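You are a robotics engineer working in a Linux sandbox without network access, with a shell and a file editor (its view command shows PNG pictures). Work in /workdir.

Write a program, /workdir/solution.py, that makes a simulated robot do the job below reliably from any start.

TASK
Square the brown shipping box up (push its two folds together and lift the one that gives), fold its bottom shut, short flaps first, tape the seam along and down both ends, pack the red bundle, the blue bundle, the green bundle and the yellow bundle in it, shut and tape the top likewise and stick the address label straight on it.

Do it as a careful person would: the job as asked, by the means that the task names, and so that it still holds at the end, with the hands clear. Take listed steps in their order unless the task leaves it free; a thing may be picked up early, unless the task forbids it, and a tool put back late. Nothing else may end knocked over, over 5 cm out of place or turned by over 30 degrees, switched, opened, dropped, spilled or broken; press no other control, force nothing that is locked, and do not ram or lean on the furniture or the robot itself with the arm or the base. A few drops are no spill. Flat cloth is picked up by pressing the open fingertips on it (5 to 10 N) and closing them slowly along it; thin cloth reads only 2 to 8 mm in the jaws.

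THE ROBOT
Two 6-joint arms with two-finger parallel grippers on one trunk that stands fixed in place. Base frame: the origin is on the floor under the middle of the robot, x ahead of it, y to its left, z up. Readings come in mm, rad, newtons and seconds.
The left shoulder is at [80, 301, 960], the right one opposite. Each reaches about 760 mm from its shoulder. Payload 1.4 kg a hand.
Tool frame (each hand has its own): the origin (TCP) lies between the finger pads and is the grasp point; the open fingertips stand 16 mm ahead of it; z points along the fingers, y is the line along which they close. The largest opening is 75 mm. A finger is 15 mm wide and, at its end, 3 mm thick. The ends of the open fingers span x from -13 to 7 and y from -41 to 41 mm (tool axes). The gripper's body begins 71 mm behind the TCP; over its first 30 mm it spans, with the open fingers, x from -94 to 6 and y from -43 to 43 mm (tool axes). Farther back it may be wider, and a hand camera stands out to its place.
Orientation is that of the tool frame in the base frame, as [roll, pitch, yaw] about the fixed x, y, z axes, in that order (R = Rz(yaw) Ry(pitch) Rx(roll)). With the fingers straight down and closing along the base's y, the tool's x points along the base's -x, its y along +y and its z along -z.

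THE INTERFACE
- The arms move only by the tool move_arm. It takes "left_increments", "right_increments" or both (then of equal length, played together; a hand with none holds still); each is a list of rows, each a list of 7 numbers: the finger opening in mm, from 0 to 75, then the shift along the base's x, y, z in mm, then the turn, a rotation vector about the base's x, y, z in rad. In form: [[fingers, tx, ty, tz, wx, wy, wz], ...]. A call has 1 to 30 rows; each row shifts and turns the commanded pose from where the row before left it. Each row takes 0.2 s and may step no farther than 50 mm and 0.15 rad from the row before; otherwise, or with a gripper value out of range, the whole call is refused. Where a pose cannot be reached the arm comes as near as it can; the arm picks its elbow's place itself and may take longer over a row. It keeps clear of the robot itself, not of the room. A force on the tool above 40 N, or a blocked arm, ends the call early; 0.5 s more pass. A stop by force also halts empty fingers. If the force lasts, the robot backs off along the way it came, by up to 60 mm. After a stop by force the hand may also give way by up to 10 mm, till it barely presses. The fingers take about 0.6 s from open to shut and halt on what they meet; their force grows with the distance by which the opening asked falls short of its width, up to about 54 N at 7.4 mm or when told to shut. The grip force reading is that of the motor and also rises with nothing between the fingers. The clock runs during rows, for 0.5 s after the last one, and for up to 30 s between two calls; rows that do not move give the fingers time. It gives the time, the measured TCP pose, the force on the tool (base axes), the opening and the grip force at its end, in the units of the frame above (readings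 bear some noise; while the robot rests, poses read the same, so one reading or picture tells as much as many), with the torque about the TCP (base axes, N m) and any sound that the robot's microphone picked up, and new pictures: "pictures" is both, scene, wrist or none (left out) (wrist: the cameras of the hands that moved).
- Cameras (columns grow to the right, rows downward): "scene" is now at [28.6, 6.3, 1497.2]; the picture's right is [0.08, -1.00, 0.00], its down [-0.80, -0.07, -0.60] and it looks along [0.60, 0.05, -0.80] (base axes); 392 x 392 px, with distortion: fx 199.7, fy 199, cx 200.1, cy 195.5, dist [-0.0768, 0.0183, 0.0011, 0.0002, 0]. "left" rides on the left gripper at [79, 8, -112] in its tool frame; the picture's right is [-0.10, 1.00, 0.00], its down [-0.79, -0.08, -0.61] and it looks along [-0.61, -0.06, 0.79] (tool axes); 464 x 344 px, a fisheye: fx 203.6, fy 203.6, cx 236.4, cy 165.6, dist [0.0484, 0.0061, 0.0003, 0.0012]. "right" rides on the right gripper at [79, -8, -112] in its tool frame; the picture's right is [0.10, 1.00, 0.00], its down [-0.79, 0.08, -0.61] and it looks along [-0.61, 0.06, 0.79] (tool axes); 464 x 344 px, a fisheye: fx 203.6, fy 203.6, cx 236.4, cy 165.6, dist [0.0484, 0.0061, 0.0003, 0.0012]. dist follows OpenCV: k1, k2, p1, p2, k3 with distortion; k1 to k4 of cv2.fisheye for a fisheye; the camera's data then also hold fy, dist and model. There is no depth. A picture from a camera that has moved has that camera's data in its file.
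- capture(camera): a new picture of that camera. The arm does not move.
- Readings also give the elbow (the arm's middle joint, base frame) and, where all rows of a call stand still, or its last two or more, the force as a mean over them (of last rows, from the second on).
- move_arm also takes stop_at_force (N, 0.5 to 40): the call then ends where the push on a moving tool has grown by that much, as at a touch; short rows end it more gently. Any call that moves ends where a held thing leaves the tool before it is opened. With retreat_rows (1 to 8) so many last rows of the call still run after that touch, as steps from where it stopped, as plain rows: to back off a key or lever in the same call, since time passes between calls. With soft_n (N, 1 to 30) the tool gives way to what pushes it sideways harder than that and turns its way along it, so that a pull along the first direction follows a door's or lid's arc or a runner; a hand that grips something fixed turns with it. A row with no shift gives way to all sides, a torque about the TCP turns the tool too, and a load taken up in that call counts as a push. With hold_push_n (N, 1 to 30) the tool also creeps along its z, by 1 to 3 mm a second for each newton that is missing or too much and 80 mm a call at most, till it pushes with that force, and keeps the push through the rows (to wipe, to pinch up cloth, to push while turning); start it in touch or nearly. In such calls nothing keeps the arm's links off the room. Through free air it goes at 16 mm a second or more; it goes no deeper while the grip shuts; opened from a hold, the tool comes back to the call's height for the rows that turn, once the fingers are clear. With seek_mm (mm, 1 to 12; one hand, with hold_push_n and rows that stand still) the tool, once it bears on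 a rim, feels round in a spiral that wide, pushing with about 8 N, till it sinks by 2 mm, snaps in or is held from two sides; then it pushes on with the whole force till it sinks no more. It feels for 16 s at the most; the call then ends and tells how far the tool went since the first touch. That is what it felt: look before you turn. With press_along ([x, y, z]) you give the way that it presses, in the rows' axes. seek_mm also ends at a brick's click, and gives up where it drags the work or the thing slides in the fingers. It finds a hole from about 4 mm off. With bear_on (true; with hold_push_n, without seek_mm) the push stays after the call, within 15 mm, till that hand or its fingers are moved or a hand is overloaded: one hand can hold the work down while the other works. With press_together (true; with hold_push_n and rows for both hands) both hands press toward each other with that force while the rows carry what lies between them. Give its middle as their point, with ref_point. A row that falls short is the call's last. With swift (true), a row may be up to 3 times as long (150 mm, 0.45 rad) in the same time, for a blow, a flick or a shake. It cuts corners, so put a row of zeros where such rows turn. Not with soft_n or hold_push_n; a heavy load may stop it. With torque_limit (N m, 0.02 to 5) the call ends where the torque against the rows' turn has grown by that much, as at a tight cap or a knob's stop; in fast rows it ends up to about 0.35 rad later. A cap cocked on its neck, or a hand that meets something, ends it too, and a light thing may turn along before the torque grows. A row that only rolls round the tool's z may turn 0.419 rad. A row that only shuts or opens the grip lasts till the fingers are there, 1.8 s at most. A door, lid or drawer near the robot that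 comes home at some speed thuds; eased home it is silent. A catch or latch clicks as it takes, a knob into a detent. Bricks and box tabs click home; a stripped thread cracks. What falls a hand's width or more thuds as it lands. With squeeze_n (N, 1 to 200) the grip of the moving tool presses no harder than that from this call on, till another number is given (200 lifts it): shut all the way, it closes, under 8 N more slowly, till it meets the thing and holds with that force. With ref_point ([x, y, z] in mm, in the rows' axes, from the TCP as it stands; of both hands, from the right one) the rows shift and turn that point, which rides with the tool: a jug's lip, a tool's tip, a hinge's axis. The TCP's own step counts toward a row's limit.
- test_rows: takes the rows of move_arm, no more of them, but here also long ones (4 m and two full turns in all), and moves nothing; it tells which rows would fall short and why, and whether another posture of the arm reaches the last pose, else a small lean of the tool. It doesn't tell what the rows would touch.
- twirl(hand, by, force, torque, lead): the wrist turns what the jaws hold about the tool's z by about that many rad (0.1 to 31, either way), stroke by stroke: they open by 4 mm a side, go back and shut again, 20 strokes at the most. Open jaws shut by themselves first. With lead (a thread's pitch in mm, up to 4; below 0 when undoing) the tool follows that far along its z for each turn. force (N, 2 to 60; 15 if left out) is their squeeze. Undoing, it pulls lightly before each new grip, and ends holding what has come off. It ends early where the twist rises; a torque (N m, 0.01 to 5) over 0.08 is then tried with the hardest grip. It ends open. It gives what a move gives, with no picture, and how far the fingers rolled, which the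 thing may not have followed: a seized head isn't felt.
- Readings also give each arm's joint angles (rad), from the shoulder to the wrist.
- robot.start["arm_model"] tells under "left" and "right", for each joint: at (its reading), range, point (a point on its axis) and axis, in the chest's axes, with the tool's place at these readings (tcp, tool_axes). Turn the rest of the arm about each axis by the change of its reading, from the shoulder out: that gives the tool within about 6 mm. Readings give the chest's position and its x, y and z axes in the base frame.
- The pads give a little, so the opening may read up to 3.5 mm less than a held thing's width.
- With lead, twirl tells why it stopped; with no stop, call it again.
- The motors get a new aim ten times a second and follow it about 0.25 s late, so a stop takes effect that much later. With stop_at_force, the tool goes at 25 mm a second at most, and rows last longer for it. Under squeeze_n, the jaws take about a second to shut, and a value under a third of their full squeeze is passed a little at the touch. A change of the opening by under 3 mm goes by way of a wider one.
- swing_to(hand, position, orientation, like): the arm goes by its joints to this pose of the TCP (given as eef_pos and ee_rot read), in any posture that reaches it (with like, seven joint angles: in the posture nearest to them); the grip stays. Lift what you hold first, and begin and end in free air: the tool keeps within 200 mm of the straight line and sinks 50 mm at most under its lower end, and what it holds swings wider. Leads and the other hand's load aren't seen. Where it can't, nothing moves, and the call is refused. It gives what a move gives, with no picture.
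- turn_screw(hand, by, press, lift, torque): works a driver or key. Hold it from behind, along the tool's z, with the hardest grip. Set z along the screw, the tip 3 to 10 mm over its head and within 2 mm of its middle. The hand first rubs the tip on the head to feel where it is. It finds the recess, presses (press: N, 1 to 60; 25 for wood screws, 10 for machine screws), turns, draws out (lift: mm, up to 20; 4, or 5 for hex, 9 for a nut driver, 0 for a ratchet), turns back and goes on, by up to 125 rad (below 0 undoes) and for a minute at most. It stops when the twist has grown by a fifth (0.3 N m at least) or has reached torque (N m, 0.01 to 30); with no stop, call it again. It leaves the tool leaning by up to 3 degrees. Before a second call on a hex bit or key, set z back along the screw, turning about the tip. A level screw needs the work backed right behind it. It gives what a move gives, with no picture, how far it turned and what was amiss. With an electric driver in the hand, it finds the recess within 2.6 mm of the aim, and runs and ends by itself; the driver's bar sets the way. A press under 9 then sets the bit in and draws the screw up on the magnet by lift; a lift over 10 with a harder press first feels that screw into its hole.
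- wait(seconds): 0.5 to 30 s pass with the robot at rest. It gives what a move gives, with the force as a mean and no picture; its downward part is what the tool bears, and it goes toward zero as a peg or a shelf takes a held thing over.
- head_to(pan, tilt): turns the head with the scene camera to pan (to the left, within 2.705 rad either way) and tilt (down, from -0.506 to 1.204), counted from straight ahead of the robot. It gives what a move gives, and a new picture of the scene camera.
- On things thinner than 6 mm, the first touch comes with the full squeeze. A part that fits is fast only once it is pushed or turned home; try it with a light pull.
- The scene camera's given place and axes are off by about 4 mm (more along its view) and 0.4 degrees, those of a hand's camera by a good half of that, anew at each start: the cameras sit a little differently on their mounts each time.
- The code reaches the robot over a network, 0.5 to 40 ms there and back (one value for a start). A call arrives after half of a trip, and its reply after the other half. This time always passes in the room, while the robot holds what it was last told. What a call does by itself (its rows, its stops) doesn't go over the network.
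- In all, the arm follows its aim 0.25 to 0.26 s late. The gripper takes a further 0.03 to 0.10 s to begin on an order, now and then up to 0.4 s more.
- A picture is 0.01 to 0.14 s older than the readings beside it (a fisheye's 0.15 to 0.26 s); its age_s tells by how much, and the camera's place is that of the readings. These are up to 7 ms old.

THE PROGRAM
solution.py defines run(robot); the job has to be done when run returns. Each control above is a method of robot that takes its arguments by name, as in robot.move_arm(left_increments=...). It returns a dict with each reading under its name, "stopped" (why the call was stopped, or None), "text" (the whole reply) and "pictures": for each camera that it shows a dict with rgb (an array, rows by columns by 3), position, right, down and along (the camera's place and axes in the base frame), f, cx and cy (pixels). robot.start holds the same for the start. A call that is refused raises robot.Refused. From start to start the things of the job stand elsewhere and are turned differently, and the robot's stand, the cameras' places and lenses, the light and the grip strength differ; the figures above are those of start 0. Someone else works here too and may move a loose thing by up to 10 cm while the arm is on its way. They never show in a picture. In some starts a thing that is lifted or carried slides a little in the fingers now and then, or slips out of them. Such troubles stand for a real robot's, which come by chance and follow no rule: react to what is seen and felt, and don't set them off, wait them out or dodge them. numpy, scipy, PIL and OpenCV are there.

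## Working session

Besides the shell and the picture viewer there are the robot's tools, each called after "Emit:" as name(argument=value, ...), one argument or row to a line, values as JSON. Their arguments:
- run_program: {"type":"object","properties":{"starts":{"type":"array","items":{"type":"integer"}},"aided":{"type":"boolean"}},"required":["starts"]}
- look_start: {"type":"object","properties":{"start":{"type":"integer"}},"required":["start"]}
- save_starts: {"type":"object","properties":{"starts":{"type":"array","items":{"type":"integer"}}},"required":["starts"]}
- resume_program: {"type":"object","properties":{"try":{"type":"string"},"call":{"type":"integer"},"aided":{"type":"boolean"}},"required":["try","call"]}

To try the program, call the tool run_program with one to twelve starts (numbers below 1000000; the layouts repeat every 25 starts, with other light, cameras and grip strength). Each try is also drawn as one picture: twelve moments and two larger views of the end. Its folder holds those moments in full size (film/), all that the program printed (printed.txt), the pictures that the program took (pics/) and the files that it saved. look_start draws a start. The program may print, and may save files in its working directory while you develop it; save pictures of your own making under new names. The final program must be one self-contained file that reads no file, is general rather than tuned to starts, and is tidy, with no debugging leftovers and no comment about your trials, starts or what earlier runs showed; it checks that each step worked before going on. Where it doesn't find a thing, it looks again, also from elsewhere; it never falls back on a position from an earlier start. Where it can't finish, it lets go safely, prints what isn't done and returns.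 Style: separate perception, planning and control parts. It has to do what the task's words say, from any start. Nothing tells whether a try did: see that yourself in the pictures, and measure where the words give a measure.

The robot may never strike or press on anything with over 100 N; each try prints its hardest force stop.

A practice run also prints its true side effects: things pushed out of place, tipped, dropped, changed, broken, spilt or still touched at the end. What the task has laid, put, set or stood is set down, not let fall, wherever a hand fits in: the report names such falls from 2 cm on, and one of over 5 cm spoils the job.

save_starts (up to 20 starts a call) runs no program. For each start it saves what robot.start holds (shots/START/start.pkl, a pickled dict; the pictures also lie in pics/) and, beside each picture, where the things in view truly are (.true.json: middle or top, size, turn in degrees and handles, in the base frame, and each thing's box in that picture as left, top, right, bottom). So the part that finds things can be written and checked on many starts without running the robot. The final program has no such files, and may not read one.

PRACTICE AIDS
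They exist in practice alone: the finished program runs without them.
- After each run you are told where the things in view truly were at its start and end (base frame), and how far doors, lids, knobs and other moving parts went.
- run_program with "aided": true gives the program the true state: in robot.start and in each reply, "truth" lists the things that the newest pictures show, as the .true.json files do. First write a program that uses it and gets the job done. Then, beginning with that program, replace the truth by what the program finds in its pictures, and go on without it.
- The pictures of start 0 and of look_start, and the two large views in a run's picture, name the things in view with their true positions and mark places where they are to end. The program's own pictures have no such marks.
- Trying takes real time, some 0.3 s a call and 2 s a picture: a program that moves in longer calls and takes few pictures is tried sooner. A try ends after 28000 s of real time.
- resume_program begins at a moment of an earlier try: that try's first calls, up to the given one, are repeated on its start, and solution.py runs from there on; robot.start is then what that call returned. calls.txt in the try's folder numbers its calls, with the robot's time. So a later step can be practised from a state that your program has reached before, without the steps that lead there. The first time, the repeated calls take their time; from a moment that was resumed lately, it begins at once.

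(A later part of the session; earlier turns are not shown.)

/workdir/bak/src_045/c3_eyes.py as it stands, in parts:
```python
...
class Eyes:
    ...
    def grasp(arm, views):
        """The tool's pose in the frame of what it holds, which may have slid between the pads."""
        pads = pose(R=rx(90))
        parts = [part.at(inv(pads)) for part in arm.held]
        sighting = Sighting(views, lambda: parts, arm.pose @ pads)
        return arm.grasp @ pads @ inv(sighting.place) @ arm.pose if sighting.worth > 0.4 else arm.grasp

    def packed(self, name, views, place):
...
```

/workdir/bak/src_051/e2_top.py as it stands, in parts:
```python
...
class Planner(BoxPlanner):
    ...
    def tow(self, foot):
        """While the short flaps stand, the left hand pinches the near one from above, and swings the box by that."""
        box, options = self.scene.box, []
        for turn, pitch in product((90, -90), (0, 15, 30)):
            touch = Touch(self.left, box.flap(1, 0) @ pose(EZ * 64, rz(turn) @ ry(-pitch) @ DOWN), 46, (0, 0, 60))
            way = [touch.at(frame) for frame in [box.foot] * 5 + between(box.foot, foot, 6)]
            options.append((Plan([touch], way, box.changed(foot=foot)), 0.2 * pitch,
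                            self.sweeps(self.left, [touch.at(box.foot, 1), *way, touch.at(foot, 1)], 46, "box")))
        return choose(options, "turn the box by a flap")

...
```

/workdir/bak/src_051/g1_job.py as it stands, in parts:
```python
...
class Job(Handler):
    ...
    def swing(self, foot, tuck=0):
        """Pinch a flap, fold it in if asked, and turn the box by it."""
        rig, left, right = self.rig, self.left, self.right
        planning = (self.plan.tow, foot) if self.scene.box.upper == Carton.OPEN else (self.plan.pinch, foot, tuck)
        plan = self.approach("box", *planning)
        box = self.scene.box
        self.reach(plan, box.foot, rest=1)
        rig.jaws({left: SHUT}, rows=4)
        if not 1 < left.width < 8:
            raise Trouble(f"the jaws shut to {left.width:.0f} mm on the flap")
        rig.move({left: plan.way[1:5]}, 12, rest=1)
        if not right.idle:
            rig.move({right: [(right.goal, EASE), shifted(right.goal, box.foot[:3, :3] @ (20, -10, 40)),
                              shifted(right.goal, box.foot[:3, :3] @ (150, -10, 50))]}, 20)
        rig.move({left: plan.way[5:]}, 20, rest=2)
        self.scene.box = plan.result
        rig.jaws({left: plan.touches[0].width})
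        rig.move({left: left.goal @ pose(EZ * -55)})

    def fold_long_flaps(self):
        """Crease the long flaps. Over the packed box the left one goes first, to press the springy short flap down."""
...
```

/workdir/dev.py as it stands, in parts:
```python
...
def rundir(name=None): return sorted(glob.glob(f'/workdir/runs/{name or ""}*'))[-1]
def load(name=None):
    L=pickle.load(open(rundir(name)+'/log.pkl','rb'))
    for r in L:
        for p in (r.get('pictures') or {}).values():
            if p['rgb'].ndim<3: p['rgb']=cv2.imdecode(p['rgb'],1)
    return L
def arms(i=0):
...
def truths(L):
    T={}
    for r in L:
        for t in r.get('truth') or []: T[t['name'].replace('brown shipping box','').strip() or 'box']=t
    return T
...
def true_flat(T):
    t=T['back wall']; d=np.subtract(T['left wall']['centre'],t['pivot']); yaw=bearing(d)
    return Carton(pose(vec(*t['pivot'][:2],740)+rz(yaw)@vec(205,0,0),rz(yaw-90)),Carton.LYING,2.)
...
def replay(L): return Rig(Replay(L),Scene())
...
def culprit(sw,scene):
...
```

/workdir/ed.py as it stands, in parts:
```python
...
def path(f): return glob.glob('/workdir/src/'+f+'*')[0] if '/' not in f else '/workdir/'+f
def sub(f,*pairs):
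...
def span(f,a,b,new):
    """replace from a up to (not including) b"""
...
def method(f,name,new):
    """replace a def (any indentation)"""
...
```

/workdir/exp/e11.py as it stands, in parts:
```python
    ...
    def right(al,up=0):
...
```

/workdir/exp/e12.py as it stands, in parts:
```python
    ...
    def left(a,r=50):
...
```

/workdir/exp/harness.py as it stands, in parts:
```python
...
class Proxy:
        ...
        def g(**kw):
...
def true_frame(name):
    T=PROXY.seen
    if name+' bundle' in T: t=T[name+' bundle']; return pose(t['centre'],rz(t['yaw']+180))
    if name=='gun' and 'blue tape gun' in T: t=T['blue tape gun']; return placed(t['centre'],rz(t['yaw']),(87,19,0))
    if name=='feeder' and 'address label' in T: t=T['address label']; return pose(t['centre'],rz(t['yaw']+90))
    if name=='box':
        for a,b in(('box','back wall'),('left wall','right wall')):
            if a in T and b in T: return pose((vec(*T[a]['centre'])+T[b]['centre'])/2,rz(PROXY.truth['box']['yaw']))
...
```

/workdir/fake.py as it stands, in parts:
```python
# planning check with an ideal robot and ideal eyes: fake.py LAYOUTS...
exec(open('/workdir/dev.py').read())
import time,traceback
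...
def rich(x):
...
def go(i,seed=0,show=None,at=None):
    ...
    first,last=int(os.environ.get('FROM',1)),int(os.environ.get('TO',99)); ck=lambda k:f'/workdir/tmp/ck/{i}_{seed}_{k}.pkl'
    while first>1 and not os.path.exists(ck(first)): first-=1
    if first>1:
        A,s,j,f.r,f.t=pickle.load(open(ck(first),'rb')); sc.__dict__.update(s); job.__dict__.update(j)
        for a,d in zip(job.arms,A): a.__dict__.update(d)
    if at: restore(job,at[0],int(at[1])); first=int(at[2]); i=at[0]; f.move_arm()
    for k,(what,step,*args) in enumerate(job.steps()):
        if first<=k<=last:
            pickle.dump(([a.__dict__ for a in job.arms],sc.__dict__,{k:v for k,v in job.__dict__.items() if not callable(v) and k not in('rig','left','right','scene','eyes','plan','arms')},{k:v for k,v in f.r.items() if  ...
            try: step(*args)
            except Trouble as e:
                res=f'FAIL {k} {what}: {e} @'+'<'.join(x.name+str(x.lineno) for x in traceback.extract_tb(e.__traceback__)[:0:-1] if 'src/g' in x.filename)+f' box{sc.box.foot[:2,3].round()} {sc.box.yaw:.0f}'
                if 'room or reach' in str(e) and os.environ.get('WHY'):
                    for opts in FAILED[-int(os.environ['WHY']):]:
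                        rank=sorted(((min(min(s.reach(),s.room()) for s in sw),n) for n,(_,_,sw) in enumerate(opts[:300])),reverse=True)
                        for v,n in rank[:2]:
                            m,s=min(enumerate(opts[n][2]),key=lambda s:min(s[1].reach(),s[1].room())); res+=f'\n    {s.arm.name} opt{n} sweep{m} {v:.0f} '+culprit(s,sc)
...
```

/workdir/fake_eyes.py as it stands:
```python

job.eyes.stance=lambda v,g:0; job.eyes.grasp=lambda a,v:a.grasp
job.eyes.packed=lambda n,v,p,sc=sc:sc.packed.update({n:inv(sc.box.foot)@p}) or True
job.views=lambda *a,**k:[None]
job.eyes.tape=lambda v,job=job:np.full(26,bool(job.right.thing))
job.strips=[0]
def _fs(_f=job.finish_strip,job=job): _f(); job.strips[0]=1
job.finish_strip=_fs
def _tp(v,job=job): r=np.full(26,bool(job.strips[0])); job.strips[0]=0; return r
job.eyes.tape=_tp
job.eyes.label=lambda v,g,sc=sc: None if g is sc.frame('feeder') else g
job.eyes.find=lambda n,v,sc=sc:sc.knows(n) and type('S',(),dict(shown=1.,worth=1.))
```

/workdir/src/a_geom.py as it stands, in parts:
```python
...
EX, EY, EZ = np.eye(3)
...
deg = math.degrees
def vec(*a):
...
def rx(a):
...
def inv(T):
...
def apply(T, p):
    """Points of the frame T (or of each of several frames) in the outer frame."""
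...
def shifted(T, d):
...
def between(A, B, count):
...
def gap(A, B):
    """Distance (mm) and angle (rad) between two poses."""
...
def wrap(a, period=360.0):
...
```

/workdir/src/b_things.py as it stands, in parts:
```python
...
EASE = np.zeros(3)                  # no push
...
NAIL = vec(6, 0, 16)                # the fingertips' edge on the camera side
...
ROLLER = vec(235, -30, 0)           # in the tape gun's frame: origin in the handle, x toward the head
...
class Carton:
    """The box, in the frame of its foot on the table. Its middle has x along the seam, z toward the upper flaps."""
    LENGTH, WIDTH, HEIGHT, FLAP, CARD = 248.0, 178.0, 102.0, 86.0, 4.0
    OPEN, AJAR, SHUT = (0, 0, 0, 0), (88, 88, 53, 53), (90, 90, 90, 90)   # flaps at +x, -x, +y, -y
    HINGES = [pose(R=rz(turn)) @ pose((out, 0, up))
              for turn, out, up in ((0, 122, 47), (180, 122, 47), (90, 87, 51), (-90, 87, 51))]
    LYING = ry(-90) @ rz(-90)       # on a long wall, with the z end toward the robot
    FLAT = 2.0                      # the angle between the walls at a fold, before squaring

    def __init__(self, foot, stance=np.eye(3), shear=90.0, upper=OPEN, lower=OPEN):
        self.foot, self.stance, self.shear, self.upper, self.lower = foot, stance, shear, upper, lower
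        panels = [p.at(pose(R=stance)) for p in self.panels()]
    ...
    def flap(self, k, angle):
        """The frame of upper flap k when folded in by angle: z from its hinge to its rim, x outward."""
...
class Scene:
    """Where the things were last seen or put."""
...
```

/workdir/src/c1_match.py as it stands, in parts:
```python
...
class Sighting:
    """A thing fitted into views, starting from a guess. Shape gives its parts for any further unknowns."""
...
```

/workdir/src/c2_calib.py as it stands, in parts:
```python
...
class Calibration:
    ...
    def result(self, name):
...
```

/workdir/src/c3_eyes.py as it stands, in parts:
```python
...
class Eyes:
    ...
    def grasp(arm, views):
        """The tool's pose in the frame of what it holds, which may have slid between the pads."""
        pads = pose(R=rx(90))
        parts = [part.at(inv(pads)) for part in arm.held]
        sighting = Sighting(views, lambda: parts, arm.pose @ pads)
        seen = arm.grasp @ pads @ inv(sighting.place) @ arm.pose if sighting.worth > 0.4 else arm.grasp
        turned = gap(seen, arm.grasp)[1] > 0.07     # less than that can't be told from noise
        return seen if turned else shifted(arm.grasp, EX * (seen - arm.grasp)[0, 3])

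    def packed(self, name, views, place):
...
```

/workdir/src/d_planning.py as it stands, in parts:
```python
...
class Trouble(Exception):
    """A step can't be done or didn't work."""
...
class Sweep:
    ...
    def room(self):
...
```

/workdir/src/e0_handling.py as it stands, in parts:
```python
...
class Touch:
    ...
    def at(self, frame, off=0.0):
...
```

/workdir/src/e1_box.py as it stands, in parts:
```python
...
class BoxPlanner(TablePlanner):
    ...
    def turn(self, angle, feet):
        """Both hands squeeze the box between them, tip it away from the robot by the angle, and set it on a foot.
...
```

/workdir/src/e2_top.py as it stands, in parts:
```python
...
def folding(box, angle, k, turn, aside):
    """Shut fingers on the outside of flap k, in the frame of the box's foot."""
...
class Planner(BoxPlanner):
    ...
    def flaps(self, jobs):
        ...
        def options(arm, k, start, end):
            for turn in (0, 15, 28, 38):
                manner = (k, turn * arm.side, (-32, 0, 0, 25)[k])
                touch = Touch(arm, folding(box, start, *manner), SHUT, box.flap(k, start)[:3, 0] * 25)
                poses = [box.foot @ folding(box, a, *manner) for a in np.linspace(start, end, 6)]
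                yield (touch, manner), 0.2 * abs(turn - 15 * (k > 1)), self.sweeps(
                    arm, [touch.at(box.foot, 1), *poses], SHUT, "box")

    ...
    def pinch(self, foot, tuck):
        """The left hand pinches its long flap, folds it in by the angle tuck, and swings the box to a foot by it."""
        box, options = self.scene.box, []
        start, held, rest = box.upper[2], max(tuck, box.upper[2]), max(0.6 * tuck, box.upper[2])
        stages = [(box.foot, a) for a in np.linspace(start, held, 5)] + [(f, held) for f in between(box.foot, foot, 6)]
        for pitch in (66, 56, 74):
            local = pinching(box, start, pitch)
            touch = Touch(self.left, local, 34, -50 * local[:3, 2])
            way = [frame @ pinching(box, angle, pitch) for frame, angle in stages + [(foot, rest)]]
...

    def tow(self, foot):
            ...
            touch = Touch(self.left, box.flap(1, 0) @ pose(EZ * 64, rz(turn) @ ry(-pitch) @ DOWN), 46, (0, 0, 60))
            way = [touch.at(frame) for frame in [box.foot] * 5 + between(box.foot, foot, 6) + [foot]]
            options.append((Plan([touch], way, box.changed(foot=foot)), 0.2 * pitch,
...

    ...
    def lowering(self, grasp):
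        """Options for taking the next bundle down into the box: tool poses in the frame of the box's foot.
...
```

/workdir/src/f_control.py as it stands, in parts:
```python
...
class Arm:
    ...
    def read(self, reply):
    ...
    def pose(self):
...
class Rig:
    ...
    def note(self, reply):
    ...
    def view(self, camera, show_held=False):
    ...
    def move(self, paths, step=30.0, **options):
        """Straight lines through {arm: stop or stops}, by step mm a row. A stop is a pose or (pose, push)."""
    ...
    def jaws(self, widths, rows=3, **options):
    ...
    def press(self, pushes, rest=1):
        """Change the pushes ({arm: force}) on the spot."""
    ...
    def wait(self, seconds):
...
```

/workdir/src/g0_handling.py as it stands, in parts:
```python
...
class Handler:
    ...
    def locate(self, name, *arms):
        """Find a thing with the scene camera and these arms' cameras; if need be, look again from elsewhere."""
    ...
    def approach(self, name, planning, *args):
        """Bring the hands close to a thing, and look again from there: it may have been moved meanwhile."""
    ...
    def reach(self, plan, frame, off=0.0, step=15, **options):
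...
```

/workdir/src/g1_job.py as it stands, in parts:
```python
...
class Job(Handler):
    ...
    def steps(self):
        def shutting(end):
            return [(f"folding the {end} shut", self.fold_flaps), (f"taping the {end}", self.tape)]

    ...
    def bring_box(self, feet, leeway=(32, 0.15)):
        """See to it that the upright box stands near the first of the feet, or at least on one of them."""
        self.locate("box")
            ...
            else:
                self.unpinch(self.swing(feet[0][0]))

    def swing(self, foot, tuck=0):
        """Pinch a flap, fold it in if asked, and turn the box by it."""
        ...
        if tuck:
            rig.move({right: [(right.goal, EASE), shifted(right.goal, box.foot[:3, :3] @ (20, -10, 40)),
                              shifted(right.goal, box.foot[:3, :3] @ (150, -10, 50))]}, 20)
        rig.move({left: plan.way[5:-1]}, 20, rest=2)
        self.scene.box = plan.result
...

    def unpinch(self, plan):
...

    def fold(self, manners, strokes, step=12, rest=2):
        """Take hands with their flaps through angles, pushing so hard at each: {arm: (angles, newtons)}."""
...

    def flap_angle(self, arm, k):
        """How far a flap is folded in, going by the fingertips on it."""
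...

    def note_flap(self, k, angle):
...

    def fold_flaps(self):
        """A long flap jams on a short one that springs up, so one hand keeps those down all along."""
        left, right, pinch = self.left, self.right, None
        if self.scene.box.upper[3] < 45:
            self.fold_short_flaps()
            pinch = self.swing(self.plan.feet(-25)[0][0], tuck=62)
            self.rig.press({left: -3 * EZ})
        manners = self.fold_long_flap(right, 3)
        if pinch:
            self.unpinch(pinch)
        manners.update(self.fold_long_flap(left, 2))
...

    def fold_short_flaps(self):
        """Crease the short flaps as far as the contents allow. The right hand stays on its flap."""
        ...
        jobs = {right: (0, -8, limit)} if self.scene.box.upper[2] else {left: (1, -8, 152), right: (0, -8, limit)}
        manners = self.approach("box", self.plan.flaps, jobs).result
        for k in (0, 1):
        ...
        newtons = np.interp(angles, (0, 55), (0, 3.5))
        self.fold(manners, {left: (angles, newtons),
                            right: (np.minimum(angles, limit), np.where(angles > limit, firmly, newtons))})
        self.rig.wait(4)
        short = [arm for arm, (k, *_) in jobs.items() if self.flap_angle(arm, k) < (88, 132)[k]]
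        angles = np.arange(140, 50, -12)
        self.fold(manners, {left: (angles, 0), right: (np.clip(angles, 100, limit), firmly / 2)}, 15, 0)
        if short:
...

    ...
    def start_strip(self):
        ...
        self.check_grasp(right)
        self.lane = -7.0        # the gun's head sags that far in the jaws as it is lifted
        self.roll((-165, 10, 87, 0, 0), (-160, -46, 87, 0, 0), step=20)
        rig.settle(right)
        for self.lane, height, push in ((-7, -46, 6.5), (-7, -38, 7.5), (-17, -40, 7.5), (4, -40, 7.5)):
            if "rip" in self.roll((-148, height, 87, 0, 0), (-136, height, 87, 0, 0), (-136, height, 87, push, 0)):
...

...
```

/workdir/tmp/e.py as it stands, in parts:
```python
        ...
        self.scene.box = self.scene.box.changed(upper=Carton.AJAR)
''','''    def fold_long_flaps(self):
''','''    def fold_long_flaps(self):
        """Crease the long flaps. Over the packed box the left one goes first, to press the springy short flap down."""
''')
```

View /workdir/tmp/a.png

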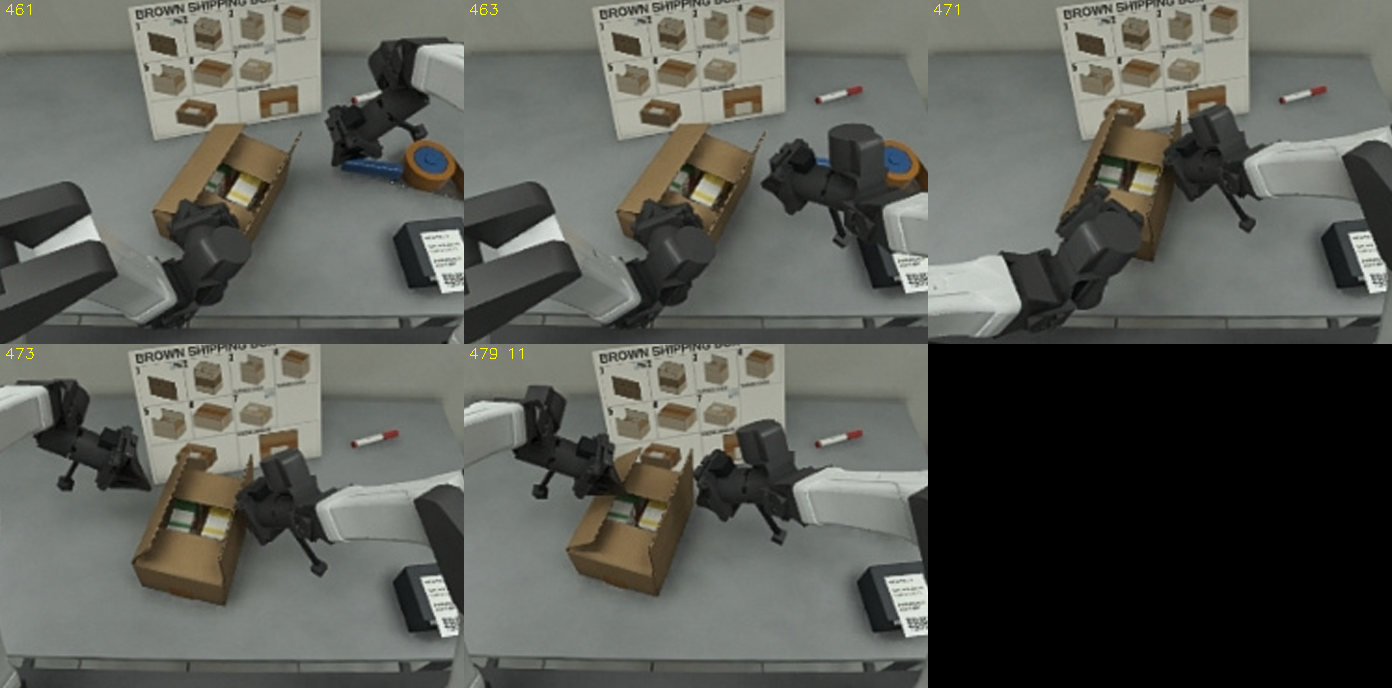

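```bash
cd /workdir && cat > flapsat.py <<'E'
# flapsat.py RUN A B : true angles of the upper flaps (far, near, left, right), shear and box pose at each scene picture
exec(open('/workdir/dev.py').read())
from fake import rich
L=pickle.load(open(rundir(sys.argv[1])+'/log.pkl','rb'))
for r in L:
    if r['call']=='capture' and int(sys.argv[2])<=r['n']<=int(sys.argv[3]) and r.get('state'):
        box=rich(pickle.loads(r['state']))['scene']['box']; T={t['name'].replace('brown shipping box','').strip():t for t in r['truth']}
        end='top' if box.lower==Carton.SHUT else 'bottom'; fl={}
        for k,t in T.items():
            if end+' flap' in k:
                p=apply(inv(box.foot),t['pivot']); fl[(0 if p[0]>0 else 1) if k[0] in 'lr' else (2 if p[1]>0 else 3)]=t['now']
        c=[(vec(*T[a]['centre'])+T[b]['centre'])/2 for a,b in(('','back wall'),('left wall','right wall')) if a in T and b in T]
        print(r['n'],*r['pictures'],[fl.get(k) for k in range(4)],'shear',[T[k]['now'] for k in('left wall','right wall') if k in T][:1],*c[:1],T.get('') and (wrap(T['']['yaw'],180),T['']['tilt']),'model',box.foot[:2,3].round(),round(box.yaw),[(k[:3],apply(inv(box.foot),t['centre']).round().astype(int).tolist()) for k,t in T.items() if 'bundle' in k and len(sys.argv)>4 and np.hypot(*(box.foot[:2,3]-t['centre'][:2]))<150])
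E
python3 flapsat.py 052_start5 150 180; python3 flapsat.py 052_start5 448 479;  python3 flapsat.py 052_start7 450 471; python3 trace.py 052_start7 452 462 | cut -c1-150; python3 trace.py 049_start7 141 144 | cut -c1-150; python3 - <<'E'
exec(open('/workdir/dev.py').read())
L=pickle.load(open(rundir('052_start5')+'/log.pkl','rb'))
for t in [r for r in L if r['n']==463][0]['truth']:
    if 'top flap' in t['name']: print(t)
E
```

```text
150 scene [103.6, 88.4, -1.5, -1.5] shear [87.7] [452.   27.5 876. ] (-84.0, 90) model [447.  24.] -83 []
160 scene [89.5, 88.4, 60.8, -1.5] shear [90.0] [446.   37.5 877.5] (-24.0, 90) model [441.  37.] -23 []
162 scene [89.5, 88.4, 61.0, -1.5] shear [90.0] [446.   37.5 877.5] (-24.0, 90) model [441.  37.] -22 []
170 scene [89.4, 88.6, 35.4, 76.9] shear [91.8] [453.5  53.  876. ] (-20.0, 90) model [453.  55.] -21 []
171 scene [89.4, 88.6, 35.4, 76.9] shear [91.8] [453.5  53.  876. ] (-20.0, 90) model [452.  56.] -20 []
173 scene [89.5, 88.7, 35.4, 78.4] shear [91.8] [453.5  52.5 876. ] (-20.0, 90) model [451.  52.] -19 []
180 scene [89.4, 88.4, 50.0, 48.3] shear [89.0] [460.  60. 876.] (-18.0, 90) model [451.  52.] -19 []
449 scene [101.7, 87.0, -0.0, -0.4] shear [89.9] [442.   23.5 792. ] (-79.0, 90) model [437.  23.] -78 []
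451 scene [101.5, 87.0, -0.0, -0.4] shear [89.9] [442.   23.5 792. ] (-79.0, 90) model [438.  20.] -79 []
461 scene [87.9, 88.0, 58.8, -7.5] shear [89.8] [438.  18. 792.] (-28.0, 90) model [428.  15.] -26 []
463 scene [87.9, 88.0, 58.8, -7.5] shear [89.8] [438.  18. 792.] (-28.0, 90) model [428.  15.] -26 []
471 scene [85.4, 86.8, 32.7, 5.7] shear [89.8] [451.5  72.5 792. ] (-14.0, 90) model [449.  66.] -16 []
473 scene [85.3, 86.8, 32.4, 5.9] shear [89.8] [451.5  72.5 792.5] (-14.0, 90) model [445.  67.] -14 []
479 scene [87.2, 87.3, 49.6, 1.4] shear [89.8] [472.5 128.  792. ] (-17.0, 90) model [445.  67.] -14 []
453 scene [86.6, 89.0, 59.0, -1.1] shear [87.7] [437.5  17.  792. ] (-27.0, 90) model [426.  18.] -26 []
455 scene [86.6, 89.0, 59.1, -1.1] shear [87.7] [437.5  17.  792. ] (-27.0, 90) model [426.  18.] -26 []
462 scene [86.9, 88.5, 33.6, 4.9] shear [87.8] [455.   69.5 792. ] (-14.0, 90) model [441.  70.] -18 []
464 scene [86.8, 88.5, 33.6, 5.2] shear [87.9] [455.  69. 792.] (-14.0, 90) model [448.  68.] -16 []
471 scene [85.5, 88.8, 48.9, 1.5] shear [87.9] [476. 121. 792.] (-14.0, 90) model [448.  68.] -16 []
452 t730 l(358 88 870) e(2 -12 -2) r(-2 1 -2) P(0 0 -3) F(0 2 3) w3 
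454 t733 r(379 -119 901) e(-1 -0 -2) r(-0 0 1) P(0 0 0) F(3 0 -0) w0 
456 t734 r(380 -118 902) e(-0 0 -1) r(-0 0 0) P(0 0 0) F(3 -0 -0) w0 
457 t736 r(413 -62 902) e(2 -4 2) r(-0 -1 -1) P(1 2 -1) F(-4 -6 2) w0 
458 t739 r(423 -39 847) e(-11 -21 -14) r(-3 4 -2) P(0 0 -7) F(-6 -8 8) w0 
459 t741 l(366 131 895) e(3 16 3) r(2 -2 5) P(0 0 0) F(3 -1 -0) w3 
460 t742 l(365 123 891) e(2 9 -1) r(0 -0 2) P(0 0 0) F(2 -1 -1) w34 
461 t743 l(317 115 919) e(3 -2 3) r(-1 -0 -0) P(0 0 0) F(2 -2 -0) w34 
141 t229 l(451 82 976) e(3 11 -7) r(2 0 1) P(-1 -1 -2) F(6 4 2) w0 r(401 -44 990) e(2 -6 6) r(-0 -1 -1) P(1 2 -1) F(-5 -7 1) w0 
142 t231 l(443 64 939) e(0 7 -6) r(2 0 1) P(-0 -0 -7) F(1 1 6) w0 r(417 -2 939) e(-3 -5 -6) r(-1 1 -1) P(0 0 -7) F(-2 -2 5) w0 
143 t236 l(442 64 938) e(-0 7 -7) r(2 1 1) P(-0 -0 -7) F(0 1 5) w0 r(417 -2 938) e(-3 -5 -8) r(-1 1 -1) P(0 0 -7) F(-1 -2 5) w0 
144 t238 l(460 102 982) e(3 2 -3) r(1 -0 0) P(0 0 0) F(-6 0 -2) w0 r(398 -41 981) e(-1 -2 -3) r(-1 1 -1) P(0 0 0) F(2 1 -0) w0 
{'name': 'brown shipping box right top flap', 'centre': [368.0, 54.0, 841.0], 'handles': [[399.0, 38.0, 842.0]], 'moves': 'turns', 'axis': [0.46, 0.89, 0.0], 'pivot': [330.0, 74.0, 839.0], 'now': 88.0, 'shut_open': [90.0, 0.0]}
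{'name': 'brown shipping box front top flap', 'centre': [396.0, -64.0, 886.0], 'handles': [[394.0, -69.0, 920.0]], 'moves': 'turns', 'axis': [-0.89, 0.46, 0.0], 'pivot': [398.0, -59.0, 843.0], 'now': -7.5, 'shut_open': [90.0, 0.0]}
{'name': 'brown shipping box back top flap', 'centre': [461.0, 62.0, 865.0], 'handles': [[447.0, 36.0, 883.0]], 'moves': 'turns', 'axis': [0.89, -0.46, 0.0], 'pivot': [478.0, 95.0, 843.0], 'now': 58.8, 'shut_open': [90.0, 0.0]}
{'name': 'brown shipping box left top flap', 'centre': [508.0, -19.0, 841.0], 'handles': [[477.0, -3.0, 842.0]], 'moves': 'turns', 'axis': [-0.46, -0.89, 0.0], 'pivot': [546.0, -39.0, 839.0], 'now': 87.9, 'shut_open': [90.0, 0.0]}
```

```bash
cd /workdir
python3 - <<'E'
exec(open('/workdir/ed.py').read())
sub('e2','(-32, 0, 0, 25)[k]','-28 * (k == 0)','max(0.6 * tuck,','max(0.56 * tuck,',' + between(box.foot, foot, 6) + [foot]]',' + between(box.foot, foot, 6)]')
sub('g1','self.unpinch(self.swing(feet[0][0]))','self.swing(feet[0][0])','(20, -10, 40)','(20, 0, 40)','(150, -10, 50)','(150, 0, 50)')
span('g1','        rig.move({left: plan.way[5:-1]}','    def fold(self','''        rig.move({left: plan.way[5:]}, 20, rest=2)
        self.scene.box = plan.result
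        rig.jaws({left: plan.touches[0].width})
        rig.move({left: left.goal @ pose(EZ * -55)})

''')
method('g1','flap_angle','''
    def on_flap(self, arm, k):
        """At what angle the fingertips stand about a flap's hinge, and how far from it."""
        out, _, up = apply(inv(self.scene.box.foot @ self.scene.box.flap(k, 0)) @ arm.pose, NAIL)
        return deg(math.atan2(-out, up)), math.hypot(out, up)
''')
sub('g1','self.flap_angle(arm, k) < (88','self.on_flap(arm, k)[0] < (88')
method('g1','fold_flaps','''
    def fold_flaps(self):
        """A long flap jams on short ones that spring up, so it is tucked over them while a hand keeps them down."""
        feet = self.plan.feet(-25)
        if self.scene.box.upper[2] < 35:
            self.fold_short_flaps()
            self.swing(feet[0][0], tuck=72)
        self.bring_box(feet, (45, 0.2))
        self.fold_long_flaps()
''')
method('g1','fold_long_flap','''
    def fold_long_flaps(self):
        """Crease the long flaps in turn. The left hand bears on its flap, so that the right one can't shove the box."""
        rests = self.scene.box.upper
        jobs = {self.left: (2, rests[2] - 8, 90), self.right: (3, rests[3] - 8, 90)}
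        plan = self.approach("box", self.plan.flaps, jobs)
        self.fold(plan, {arm: ([rests[k]], 0) for arm, (k, *_) in jobs.items()}, rest=0)
        for arm, (k, *_) in jobs.items():
            self.fold(plan, {arm: (np.linspace(rests[k], 90, 10), np.linspace(2, 8, 10))})
            self.locate("box")
            angle, radius = self.on_flap(arm, k)
            if abs(angle - 90) > 17 or not 35 < radius < 92:
                self.note_flap(k, 0.8 * rests[k])
                self.rig.move({a: (shifted(a.goal, self.scene.box.foot[:3, :3] @ (0, 70 * a.side, 60)), EASE)
                               for a in self.arms}, 12)
                raise Trouble(f"the {arm.name} long flap jams")
            self.note_flap(k, Carton.AJAR[k])
            self.rig.press({self.left: -18 * EZ})
        self.rig.wait(3)
        self.fold(plan, dict.fromkeys(self.arms, (range(90, 20, -10), (4, 2, 1, 0, 0, 0, 0))), 15, 0)
''')
span('g1','    def fold(self','    def on_flap','''    def fold(self, plan, strokes, step=12, rest=2):
        """Take hands with their flaps through angles, pushing so hard at each: {arm: (angles, newtons)}."""
        box, paths = self.scene.box, {}
        for arm, manner in plan.result.items():
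            if arm in strokes:
                arm.push_point = NAIL
                paths[arm] = [(box.foot @ folding(box, a, *manner), -n * (box.foot @ box.flap(manner[0], a))[:3, 0])
                              for a, n in np.broadcast(*strokes[arm])]
        self.rig.move(paths, step, rest=rest)

''')
sub('g1','manners = self.approach("box", self.plan.flaps, jobs).result','plan = self.approach("box", self.plan.flaps, jobs)','''self.fold(manners, {left: (angles, newtons),
                            right''','''self.fold(plan, {left: (angles, newtons),
                         right''','self.fold(manners, {left: (angles, 0)','self.fold(plan, {left: (angles, 0)')
sub('b_','(88, 88, 53, 53)','(88, 88, 51, 51)')
E
python3 tmp/gun.py 052_start10 | grep -v "\]  $" | cut -c13-140 | head -40; grep -n "tape [.#]" runs/052*/out.txt | cut -c1-90; python3 tmp/gun.py 052_start5 | awk '$2>520' | cut -c12-140 | head -32
```

```text
185 roller [166. -75.  19.] grasp [40.  0. -6.]   handle err [-3.  5.  9.] centre err [-0.  6.  3.] foot [943.0, 1270.0] model 9
187 roller [164. -78.  17.] grasp [40.  0. -6.]   handle err [-3.  5. 10.] centre err [-1.  6.  4.] foot [943.0, 1269.0] model 9
191 roller [167. -79.  17.] grasp [40.  0. -6.]   handle err [-3.  5. 10.] centre err [-1.  6.  4.] foot [942.0, 1268.0] model 9
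192 roller [167. -79.  17.] grasp [40.  0. -6.]   handle err [-3.  5. 10.] centre err [-1.  6.  4.] foot [942.0, 1268.0] model 9
193 roller [167. -61.  20.] grasp [43.  0. -1.]   handle err [-4.  3.  7.] centre err [-4. -1.  2.] foot [942.0, 1268.0] model 9
198 roller [127.  -2. -39.] grasp [43.  0. -1.] rip 
205 roller [-96. -12.   6.] grasp [43.  0. -1.] snap 
241 roller [172. -61.  15.] grasp [40.  0. -6.]   handle err [-5.  1. 12.] centre err [-2.  3.  7.] foot [943.0, 1269.0] model 9
243 roller [171. -63.  15.] grasp [40.  0. -6.]   handle err [-5.  2. 12.] centre err [-2.  3.  6.] foot [942.0, 1269.0] model 9
247 roller [172. -64.  14.] grasp [40.  0. -6.]   handle err [-6.  2. 12.] centre err [-2.  3.  6.] foot [941.0, 1268.0] model 9
248 roller [172. -64.  14.] grasp [40.  0. -6.]   handle err [-6.  2. 12.] centre err [-2.  3.  6.] foot [941.0, 1268.0] model 9
249 roller [172. -64.  19.] grasp [45.  0. -6.]   handle err [-5.  2.  7.] centre err [-2.  2.  2.] foot [941.0, 1268.0] model 9
253 roller [127.  -6. -46.] grasp [45.  0. -6.] rip 
254 roller [134.  -7. -17.] grasp [45.  0. -6.] rip 
255 roller [102. -12.   1.] grasp [45.  0. -6.] rip 
256 roller [ 61. -15.   2.] grasp [45.  0. -6.] rip 
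260 roller [-94. -13.   6.] grasp [45.  0. -6.] rip, rip, rip, rip 
261 roller [-154.   -6.  -17.] grasp [45.  0. -6.] rip 
262 roller [-130.  -10.  -14.] grasp [45.  0. -6.] rip 
263 roller [-136.   -7.  -62.] grasp [45.  0. -6.] rip 
264 roller [-177. -132.  -39.] grasp [45.  0. -6.] snap 
runs/052_start10/out.txt:33:[160] tape ..........................
runs/052_start10/out.txt:44:[221] tape ..........................
runs/052_start10/out.txt:47:[226] tape ..........................
runs/052_start10/out.txt:64:[274] tape ##########################
runs/052_start5/out.txt:36:[183] tape ..........................
runs/052_start5/out.txt:54:[243] tape ##########################
runs/052_start5/out.txt:105:[482] tape ..........................
runs/052_start5/out.txt:111:[496] tape ..........................
runs/052_start5/out.txt:121:[552] tape ..........................
runs/052_start7/out.txt:123:[205] tape ...........#..............
runs/052_start7/out.txt:187:[265] tape ##########################
runs/052_start7/out.txt:389:[474] tape ..........................
runs/052_start7/out.txt:397:[481] tape ..........................
runs/052_start7/out.txt:405:[488] tape ..........................
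523 roller [169. -65.  16.] grasp [40.  0. -6.]  
524 roller [167. -61.  16.] grasp [40.  0. -6.]   handle err [ 5.  6. 13.] centre err [8. 7. 7.] foot [860.0, 1187.0] model 850
525 roller [167. -61.  15.] grasp [40.  0. -6.]  
526 roller [167. -64.  15.] grasp [40.  0. -6.]   handle err [ 4.  6. 13.] centre err [8. 7. 8.] foot [860.0, 1186.0] model 849
527 roller [166. -65.  15.] grasp [40.  0. -6.]  
528 roller [166. -65.  14.] grasp [40.  0. -6.]  
529 roller [166. -65.  14.] grasp [40.  0. -6.]  
530 roller [166. -65.  14.] grasp [40.  0. -6.]  
531 roller [166. -66.  14.] grasp [40.  0. -6.]   handle err [ 5.  6. 14.] centre err [9. 7. 9.] foot [860.0, 1186.0] model 848
532 roller [166. -66.  14.] grasp [40.  0. -6.]   handle err [ 5.  6. 14.] centre err [9. 7. 9.] foot [860.0, 1186.0] model 848
533 roller [165. -66.  19.] grasp [45.  0. -6.]   handle err [5. 6. 9.] centre err [9. 7. 4.] foot [860.0, 1186.0] model 853
534 roller [161.  -9. -50.] grasp [45.  0. -6.]  
535 roller [161.  -9. -50.] grasp [45.  0. -6.]  
536 roller [159.  -9. -50.] grasp [45.  0. -6.]  
537 roller [126.  -7. -47.] grasp [45.  0. -6.]  
538 roller [125.  -8. -42.] grasp [45.  0. -6.]  
539 roller [124. -19. -44.] grasp [45.  0. -6.]  
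540 roller [124.   2. -47.] grasp [45.  0. -6.]  
541 roller [133.   1. -46.] grasp [45.  0. -6.]  
542 roller [154. -48. -21.] grasp [45.  0. -6.]  
565 roller [173. -65.  15.] grasp [40.  0. -6.]  
566 roller [173. -65.  15.] grasp [40.  0. -6.]   handle err [ 5.  8. 14.] centre err [ 9. 10.  9.] foot [860.0, 1187.0] model 84
567 roller [173. -65.  15.] grasp [40.  0. -6.]  
568 roller [174. -67.  15.] grasp [40.  0. -6.]   handle err [ 5.  8. 13.] centre err [ 9. 10.  8.] foot [860.0, 1187.0] model 84
569 roller [173. -67.  15.] grasp [40.  0. -6.]  
570 roller [173. -68.  14.] grasp [40.  0. -6.]  
571 roller [174. -67.  14.] grasp [40.  0. -6.]   handle err [ 6.  8. 14.] centre err [ 9. 10.  9.] foot [860.0, 1186.0] model 84
572 roller [174. -67.  14.] grasp [40.  0. -6.]   handle err [ 6.  8. 14.] centre err [ 9. 10.  9.] foot [860.0, 1186.0] model 84
573 roller [173. -66.  20.] grasp [45.  0. -6.]   handle err [7. 7. 9.] centre err [10. 10.  3.] foot [860.0, 1186.0] model 854
574 roller [159. -11. -50.] grasp [45.  0. -6.]  
575 roller [158. -10. -50.] grasp [45.  0. -6.]  
576 roller [157.  -9. -49.] grasp [45.  0. -6.]  
```

```bash
cd /workdir && cat > tmp/inhand.py <<'E'
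exec(open('/workdir/dev.py').read())
sys.path.insert(0,'/workdir')
from fake import rich
def one(run):
    L=load(run); g=replay(L); ims=[]
    for i,r in enumerate(L):
        if r['call']!='capture': g.note(r); continue
        if 'right' not in r['pictures'] or not L[i-1].get('state') or 'scene' not in L[i-1]['pictures']: continue
        st=rich(pickle.loads(L[i-1]['state']))
        if st['right']['thing']!='gun': continue
        for h,a in g.arms.items(): a.__dict__.update(st[h])
        g.head_mount=st['head']; a=g.right
        g.robot.r=L[i-1]; vs=g.view('scene',True); g.robot.r=r; vr=g.view('right',True)
        t=[t for t in r['truth'] if 'gun' in t['name']][0]; G=a.pose@inv(a.grasp)
        h=apply(inv(G),t['handles'][0]); c=apply(inv(G),t['centre'])-(87,19,0); tw=h[2]+(c[2]-h[2])*235/87
        pads=pose(R=rx(90)); parts=[p.at(inv(pads)) for p in a.held]; o=[]
        for views in([vs,vr],[vr],[vs]):
            s=Sighting(views,lambda:parts,a.pose@pads); seen=a.grasp@pads@inv(s.place)@a.pose; D=a.grasp@inv(seen)
            o.append(f"u{D[0,3]:.0f} w{D[2,3]:.0f} hub{apply(D,(129,27,0))[2]:.0f} rol{apply(D,ROLLER)[2]:.0f} ({s.worth:.2f})")
        print(run,r['n'],f'TRUE u{h[0]:.0f} v{h[1]:.0f} w{h[2]:.0f} rol{tw:.0f} tilt{t["tilt"]} |',' | '.join(o),flush=True)
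import multiprocessing as mp
mp.Pool(2).map(one,sys.argv[1:],1)
E
python3 tmp/inhand.py 052_start10 052_start5 052_start7 049_start10 049_start7 048_start10 048_start7 047_start0 047_start10 045
```

```text
052_start10 193 TRUE u-11 v-3 w-3 rol-8 tilt91 | u-3 w-2 hub-11 rol-18 (0.86) | u-1 w-15 hub-9 rol-4 (0.94) | u1 w-2 hub-9 rol-15 (0.76)
052_start5 216 TRUE u-11 v1 w-9 rol-16 tilt91 | u-3 w-3 hub-11 rol-18 (0.87) | u-1 w-23 hub-12 rol-4 (0.92) | u-1 w-4 hub-11 rol-16 (0.78)
052_start10 249 TRUE u-13 v-4 w0 rol-4 tilt91 | u-5 w2 hub-5 rol-11 (0.88) | u-3 w-13 hub-5 rol1 (0.94) | u-1 w1 hub-4 rol-7 (0.77)
052_start5 533 TRUE u-14 v4 w-7 rol-15 tilt91 | u-5 w-2 hub-8 rol-12 (0.90) | u-5 w-2 hub-8 rol-12 (0.96) | u-4 w-0 hub-7 rol-13 (0.76)
052_start5 573 TRUE u-14 v5 w-9 rol-19 tilt91 | u-5 w-4 hub-12 rol-18 (0.90) | u-5 w-10 hub-12 rol-13 (0.95) | u-4 w-3 hub-11 rol-18 (0.79)
052_start7 238 TRUE u-13 v7 w-5 rol-10 tilt91 | u-5 w2 hub-6 rol-13 (0.89) | u-6 w10 hub-8 rol-23 (0.96) | u-8 w3 hub-4 rol-9 (0.76)
049_start10 172 TRUE u-10 v-3 w-8 rol-18 tilt92 | u-1 w-8 hub-14 rol-20 (0.85) | u-2 w-5 hub-17 rol-27 (0.95) | u3 w-8 hub-13 rol-18 (0.73)
049_start10 220 TRUE u-11 v-3 w1 rol-7 tilt91 | u-4 w1 hub-5 rol-11 (0.87) | u-3 w-5 hub-5 rol-5 (0.95) | u2 w1 hub-5 rol-10 (0.76)
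049_start7 169 TRUE u-11 v8 w-5 rol-8 tilt91 | u-4 w2 hub-6 rol-13 (0.89) | u-5 w9 hub-8 rol-23 (0.95) | u-5 w2 hub-4 rol-8 (0.79)
048_start10 189 TRUE u-12 v-2 w-4 rol-8 tilt91 | u-3 w-4 hub-12 rol-19 (0.85) | u-4 w-10 hub-14 rol-17 (0.93) | u0 w-4 hub-10 rol-16 (0.76)
048_start7 208 TRUE u-15 v8 w-2 rol-6 tilt91 | u-8 w5 hub-2 rol-8 (0.91) | u-8 w4 hub-2 rol-8 (0.96) | u-9 w6 hub-1 rol-6 (0.80)
047_start0 244 TRUE u-12 v2 w-1 rol-4 tilt90 | u-4 w3 hub-2 rol-7 (0.91) | u-4 w0 hub-2 rol-4 (0.96) | u-2 w3 hub-2 rol-7 (0.83)
047_start10 190 TRUE u-11 v-2 w1 rol-7 tilt91 | u-3 w1 hub-6 rol-12 (0.88) | u-3 w-0 hub-6 rol-11 (0.94) | u1 w1 hub-5 rol-10 (0.79)
045 194 TRUE u-13 v1 w2 rol0 tilt89 | u-5 w5 hub1 rol-3 (0.91) | u-5 w1 hub0 rol-1 (0.96) | u-4 w5 hub2 rol-0 (0.81)
```

```bash
cd /workdir
python3 - <<'E'
exec(open('/workdir/ed.py').read())
sub('c3','''        seen = arm.grasp @ pads @ inv(sighting.place) @ arm.pose if sighting.worth > 0.4 else arm.grasp
        turned = gap(seen, arm.grasp)[1] > 0.07     # less than that can't be told from noise
        return seen if turned else shifted(arm.grasp, EX * (seen - arm.grasp)[0, 3])
''','''        return arm.grasp @ pads @ inv(sighting.place) @ arm.pose if sighting.worth > 0.4 else arm.grasp
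''')
sub('g1',"        self.lane = -7.0        # the gun's head sags that far in the jaws as it is lifted\n","        self.lane = 0\n",
'((-7, -46, 6.5), (-7, -38, 7.5), (-17, -40, 7.5), (4, -40, 7.5))','((1, -46, 6.5), (1, -38, 7.5), (-13, -40, 7.5), (15, -40, 7.5))')
E
cat > tmp/low.py <<'E'
exec(open('/workdir/dev.py').read())
sys.path.insert(0,'/workdir')
import fake
for run in sys.argv[1:]:
    L=pickle.load(open(rundir(run)+'/log.pkl','rb')); seen=set()
    for r in L[::-1]:
        if not r.get('state') or r['call']!='capture': continue
        st=pickle.loads(r['state'])
        n=st['left']['thing']
        if n and n not in seen and st['scene']['box']['lower']==Carton.SHUT:
            seen.add(n); st=fake.rich(st); A=arms(); S=Scene(); S.__dict__.update(st['scene'])
            for a in A: a.__dict__.update(st[a.name])
            g=A[0].grasp; P=Planner(*A,S)
            print(run,r['n'],n,g[:3,3].round(),round(deg(math.acos(-g[2,2]))))
            for (way,cost,sw) in P.lowering(g): print('    ',round(cost,1),[round(s.reach()) for s in sw][:1],[round(s.room()-s.allow) for s in sw],culprit(sw[0],S))
E
python3 tmp/low.py 052_start10 | cut -c1-150; python3 trace.py 052_start10 385 401 | cut -c1-100; sed -n '/== 9/,/== 11/p' runs/052_start10/out.txt | grep -v see1 | cut -c1-110
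```

```text
052_start10 448 yellow [-2.  0.  9.] 26
     0.0 [103] [5, 8] slack j4:37@0 box:6@4/[  6 -55 -55] blue:1@5/[ 6 28 16] green:2@5/[  6  47 -35]
     1.2 [158] [5, 6] slack j4:57@0 box:4@3/[  97  -14 -127] blue:1@5/[ 6 28 16] green:2@5/[  6  47 -35]
     2.2 [185] [3, 3] slack j3:66@0 box:1@3/[  97  -14 -127] blue:1@5/[ 6 28 16] green:2@5/[  6  47 -35]
     3.2 [57] [-2, 8] slack j4:20@0 box:-1@5/[-90  55 -55] blue:10@5/[ 6 28 16] green:6@5/[  6  43 -25]
     4.4 [115] [-2, 8] slack j4:41@0 box:-1@5/[-90  55 -55] blue:10@5/[ 6 28 16] green:6@5/[  6  43 -25]
     5.4 [147] [-2, 8] slack j4:53@5 box:-1@5/[-90  55 -55] blue:10@5/[ 6 28 16] green:6@5/[  6  43 -25]
052_start10 392 green [-47.   0.   9.] 26
     0.0 [107] [-1, -1] slack j4:38@0 box:1@3/[  73   14 -103] red:6@5/[  6 -25  16]
     1.2 [157] [-1, -1] slack j4:56@0 box:1@4/[  73   14 -103] red:6@5/[  6 -25  16]
     2.2 [157] [-1, -1] slack j3:56@1 box:1@4/[  73   14 -103] red:6@5/[  6 -25  16]
     3.2 [63] [-2, 5] slack j4:22@0 box:-1@5/[  97   14 -127]
     4.4 [113] [-2, 5] slack j4:40@0 box:-1@5/[  97   14 -127]
     5.4 [154] [-2, 5] slack j4:55@0 box:-1@5/[  97   14 -127]
052_start10 365 blue [-1.  0.  9.] 18
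     0.0 [63] [5, 8] slack j4:22@0 table:12@5/[ 6 28 16] box:4@5/[ 6 28 16] red:8@5/[  6  43 -25]
     1.2 [121] [5, 8] slack j4:43@0 table:12@5/[ 6 28 16] box:4@5/[ 6 28 16] red:8@5/[  6  43 -25]
     2.2 [167] [5, 8] slack j4:60@0 table:12@5/[ 6 28 16] box:4@5/[ 6 28 16] red:8@5/[  6  43 -25]
     3.2 [3] [-2, 3] slack j4:1@0 box:-1@5/[-94  45 -71]
     4.4 [76] [-2, 3] slack j4:27@0 box:-1@5/[-94  45 -71]
     5.4 [124] [-2, 3] slack j4:45@0 box:-1@5/[-94  45 -71]
052_start10 339 red [1. 0. 9.] 18
     0.0 [55] [2, 4] slack j4:20@0 table:11@5/[  6 -28  16] box:2@5/[  6  55 -55]
     1.2 [114] [2, 4] slack j4:41@0 table:11@5/[  6 -28  16] box:2@5/[  6  55 -55]
     2.2 [160] [2, 4] slack j4:57@0 table:11@5/[  6 -28  16] box:2@5/[  6  55 -55]
     3.2 [-9] [-2, 3] slack j4:-3@0 box:-2@5/[-94  45 -71]
     4.4 [68] [-2, 3] slack j4:24@0 box:-2@5/[-94  45 -71]
     5.4 [116] [-2, 3] slack j4:42@0 box:-2@5/[-94  45 -71]
385 t656 l(612 421 826) e(-8 -0 -12) r(-0 2 -0) P(0 0 0) F(6 1 0) w72 
386 t657 l(629 424 766) e(-4 2 -1) r(0 0 -0) P(0 0 0) F(-6 -2 1) w72 
387 t658 l(638 424 770) e(5 2 4) r(0 -1 -0) P(0 0 0) F(-8 -1 2) w72 
388 t659 l(637 424 769) e(5 2 3) r(0 -1 -0) P(0 0 0) F(-5 -1 1) w72 
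389 t660 l(637 424 769) e(5 1 3) r(0 -1 0) P(0 0 0) F(-1 0 2) w45 
390 t662 l(619 421 835) e(-1 -0 -3) r(-0 0 0) P(0 0 0) F(6 1 0) w45 
391 t666 l(423 117 979) e(1 0 0) r(0 0 0) P(0 0 0) F(3 -2 0) w45 
393 t667 l(423 118 976) e(2 -1 -2) r(0 0 0) P(0 0 0) F(3 -3 1) w45 
394 t668 l(421 119 979) e(1 -0 0) r(0 -0 0) P(0 0 0) F(3 -3 0) w45 
395 t670 l(425 134 838) e(-2 0 10) r(0 1 -1) P(0 0 0) F(1 -4 12) w45 
396 t671 l(428 133 838) e(0 -1 11) r(0 0 -1) P(0 0 0) F(1 -3 18) w45 
397 t673 l(457 122 821) e(11 -5 9) r(-1 -2 -1) P(0 0 0) F(-2 0 8) w45 
398 t674 l(456 122 820) e(10 -4 8) r(-1 -2 -1) P(0 0 0) F(-2 0 6) w45 
399 t676 l(457 121 821) e(11 -5 9) r(-1 -2 -1) P(0 0 0) F(-1 -0 3) w54 
400 t678 l(426 119 978) e(5 0 -1) r(-0 -1 0) P(0 0 0) F(0 0 -2) w54 
== 9 packing the green bundle [376] t=644
[382] see2 green [679 425] 3 moved6 err[3 1 0] 
[402] t=678.4 9: kbf=90 ktf=1 kw=88 box[389.0, 12.0, 792.0] yaw157.0 tilt90 ftf=-0 ltf=0 lw=92 rbf=90 rtf=17 r
== 10 packing the yellow bundle [402] t=678
[408] see2 yellow [661 504] -12 moved6 err[ 2  0 -3] 
Trying again: the left arm can't reach [602. 516. 838.].
[416] see2 yellow [660 504] -11 moved5 err[ 1  0 -2] 
Trying again: the left arm can't reach [615. 513. 786.].
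[438] see2 yellow [542 486] -8 moved9 err[ 8  1 -1] 
[458] t=745.9 10: ktf=1 kw=88 box[389.0, 12.0, 792.0] yaw157.0 tilt90 fbf=90 ftf=-0 lbf=90 ltf=0 lw=92 rtf=30 
== 11 folding the top shut [458] t=746
```

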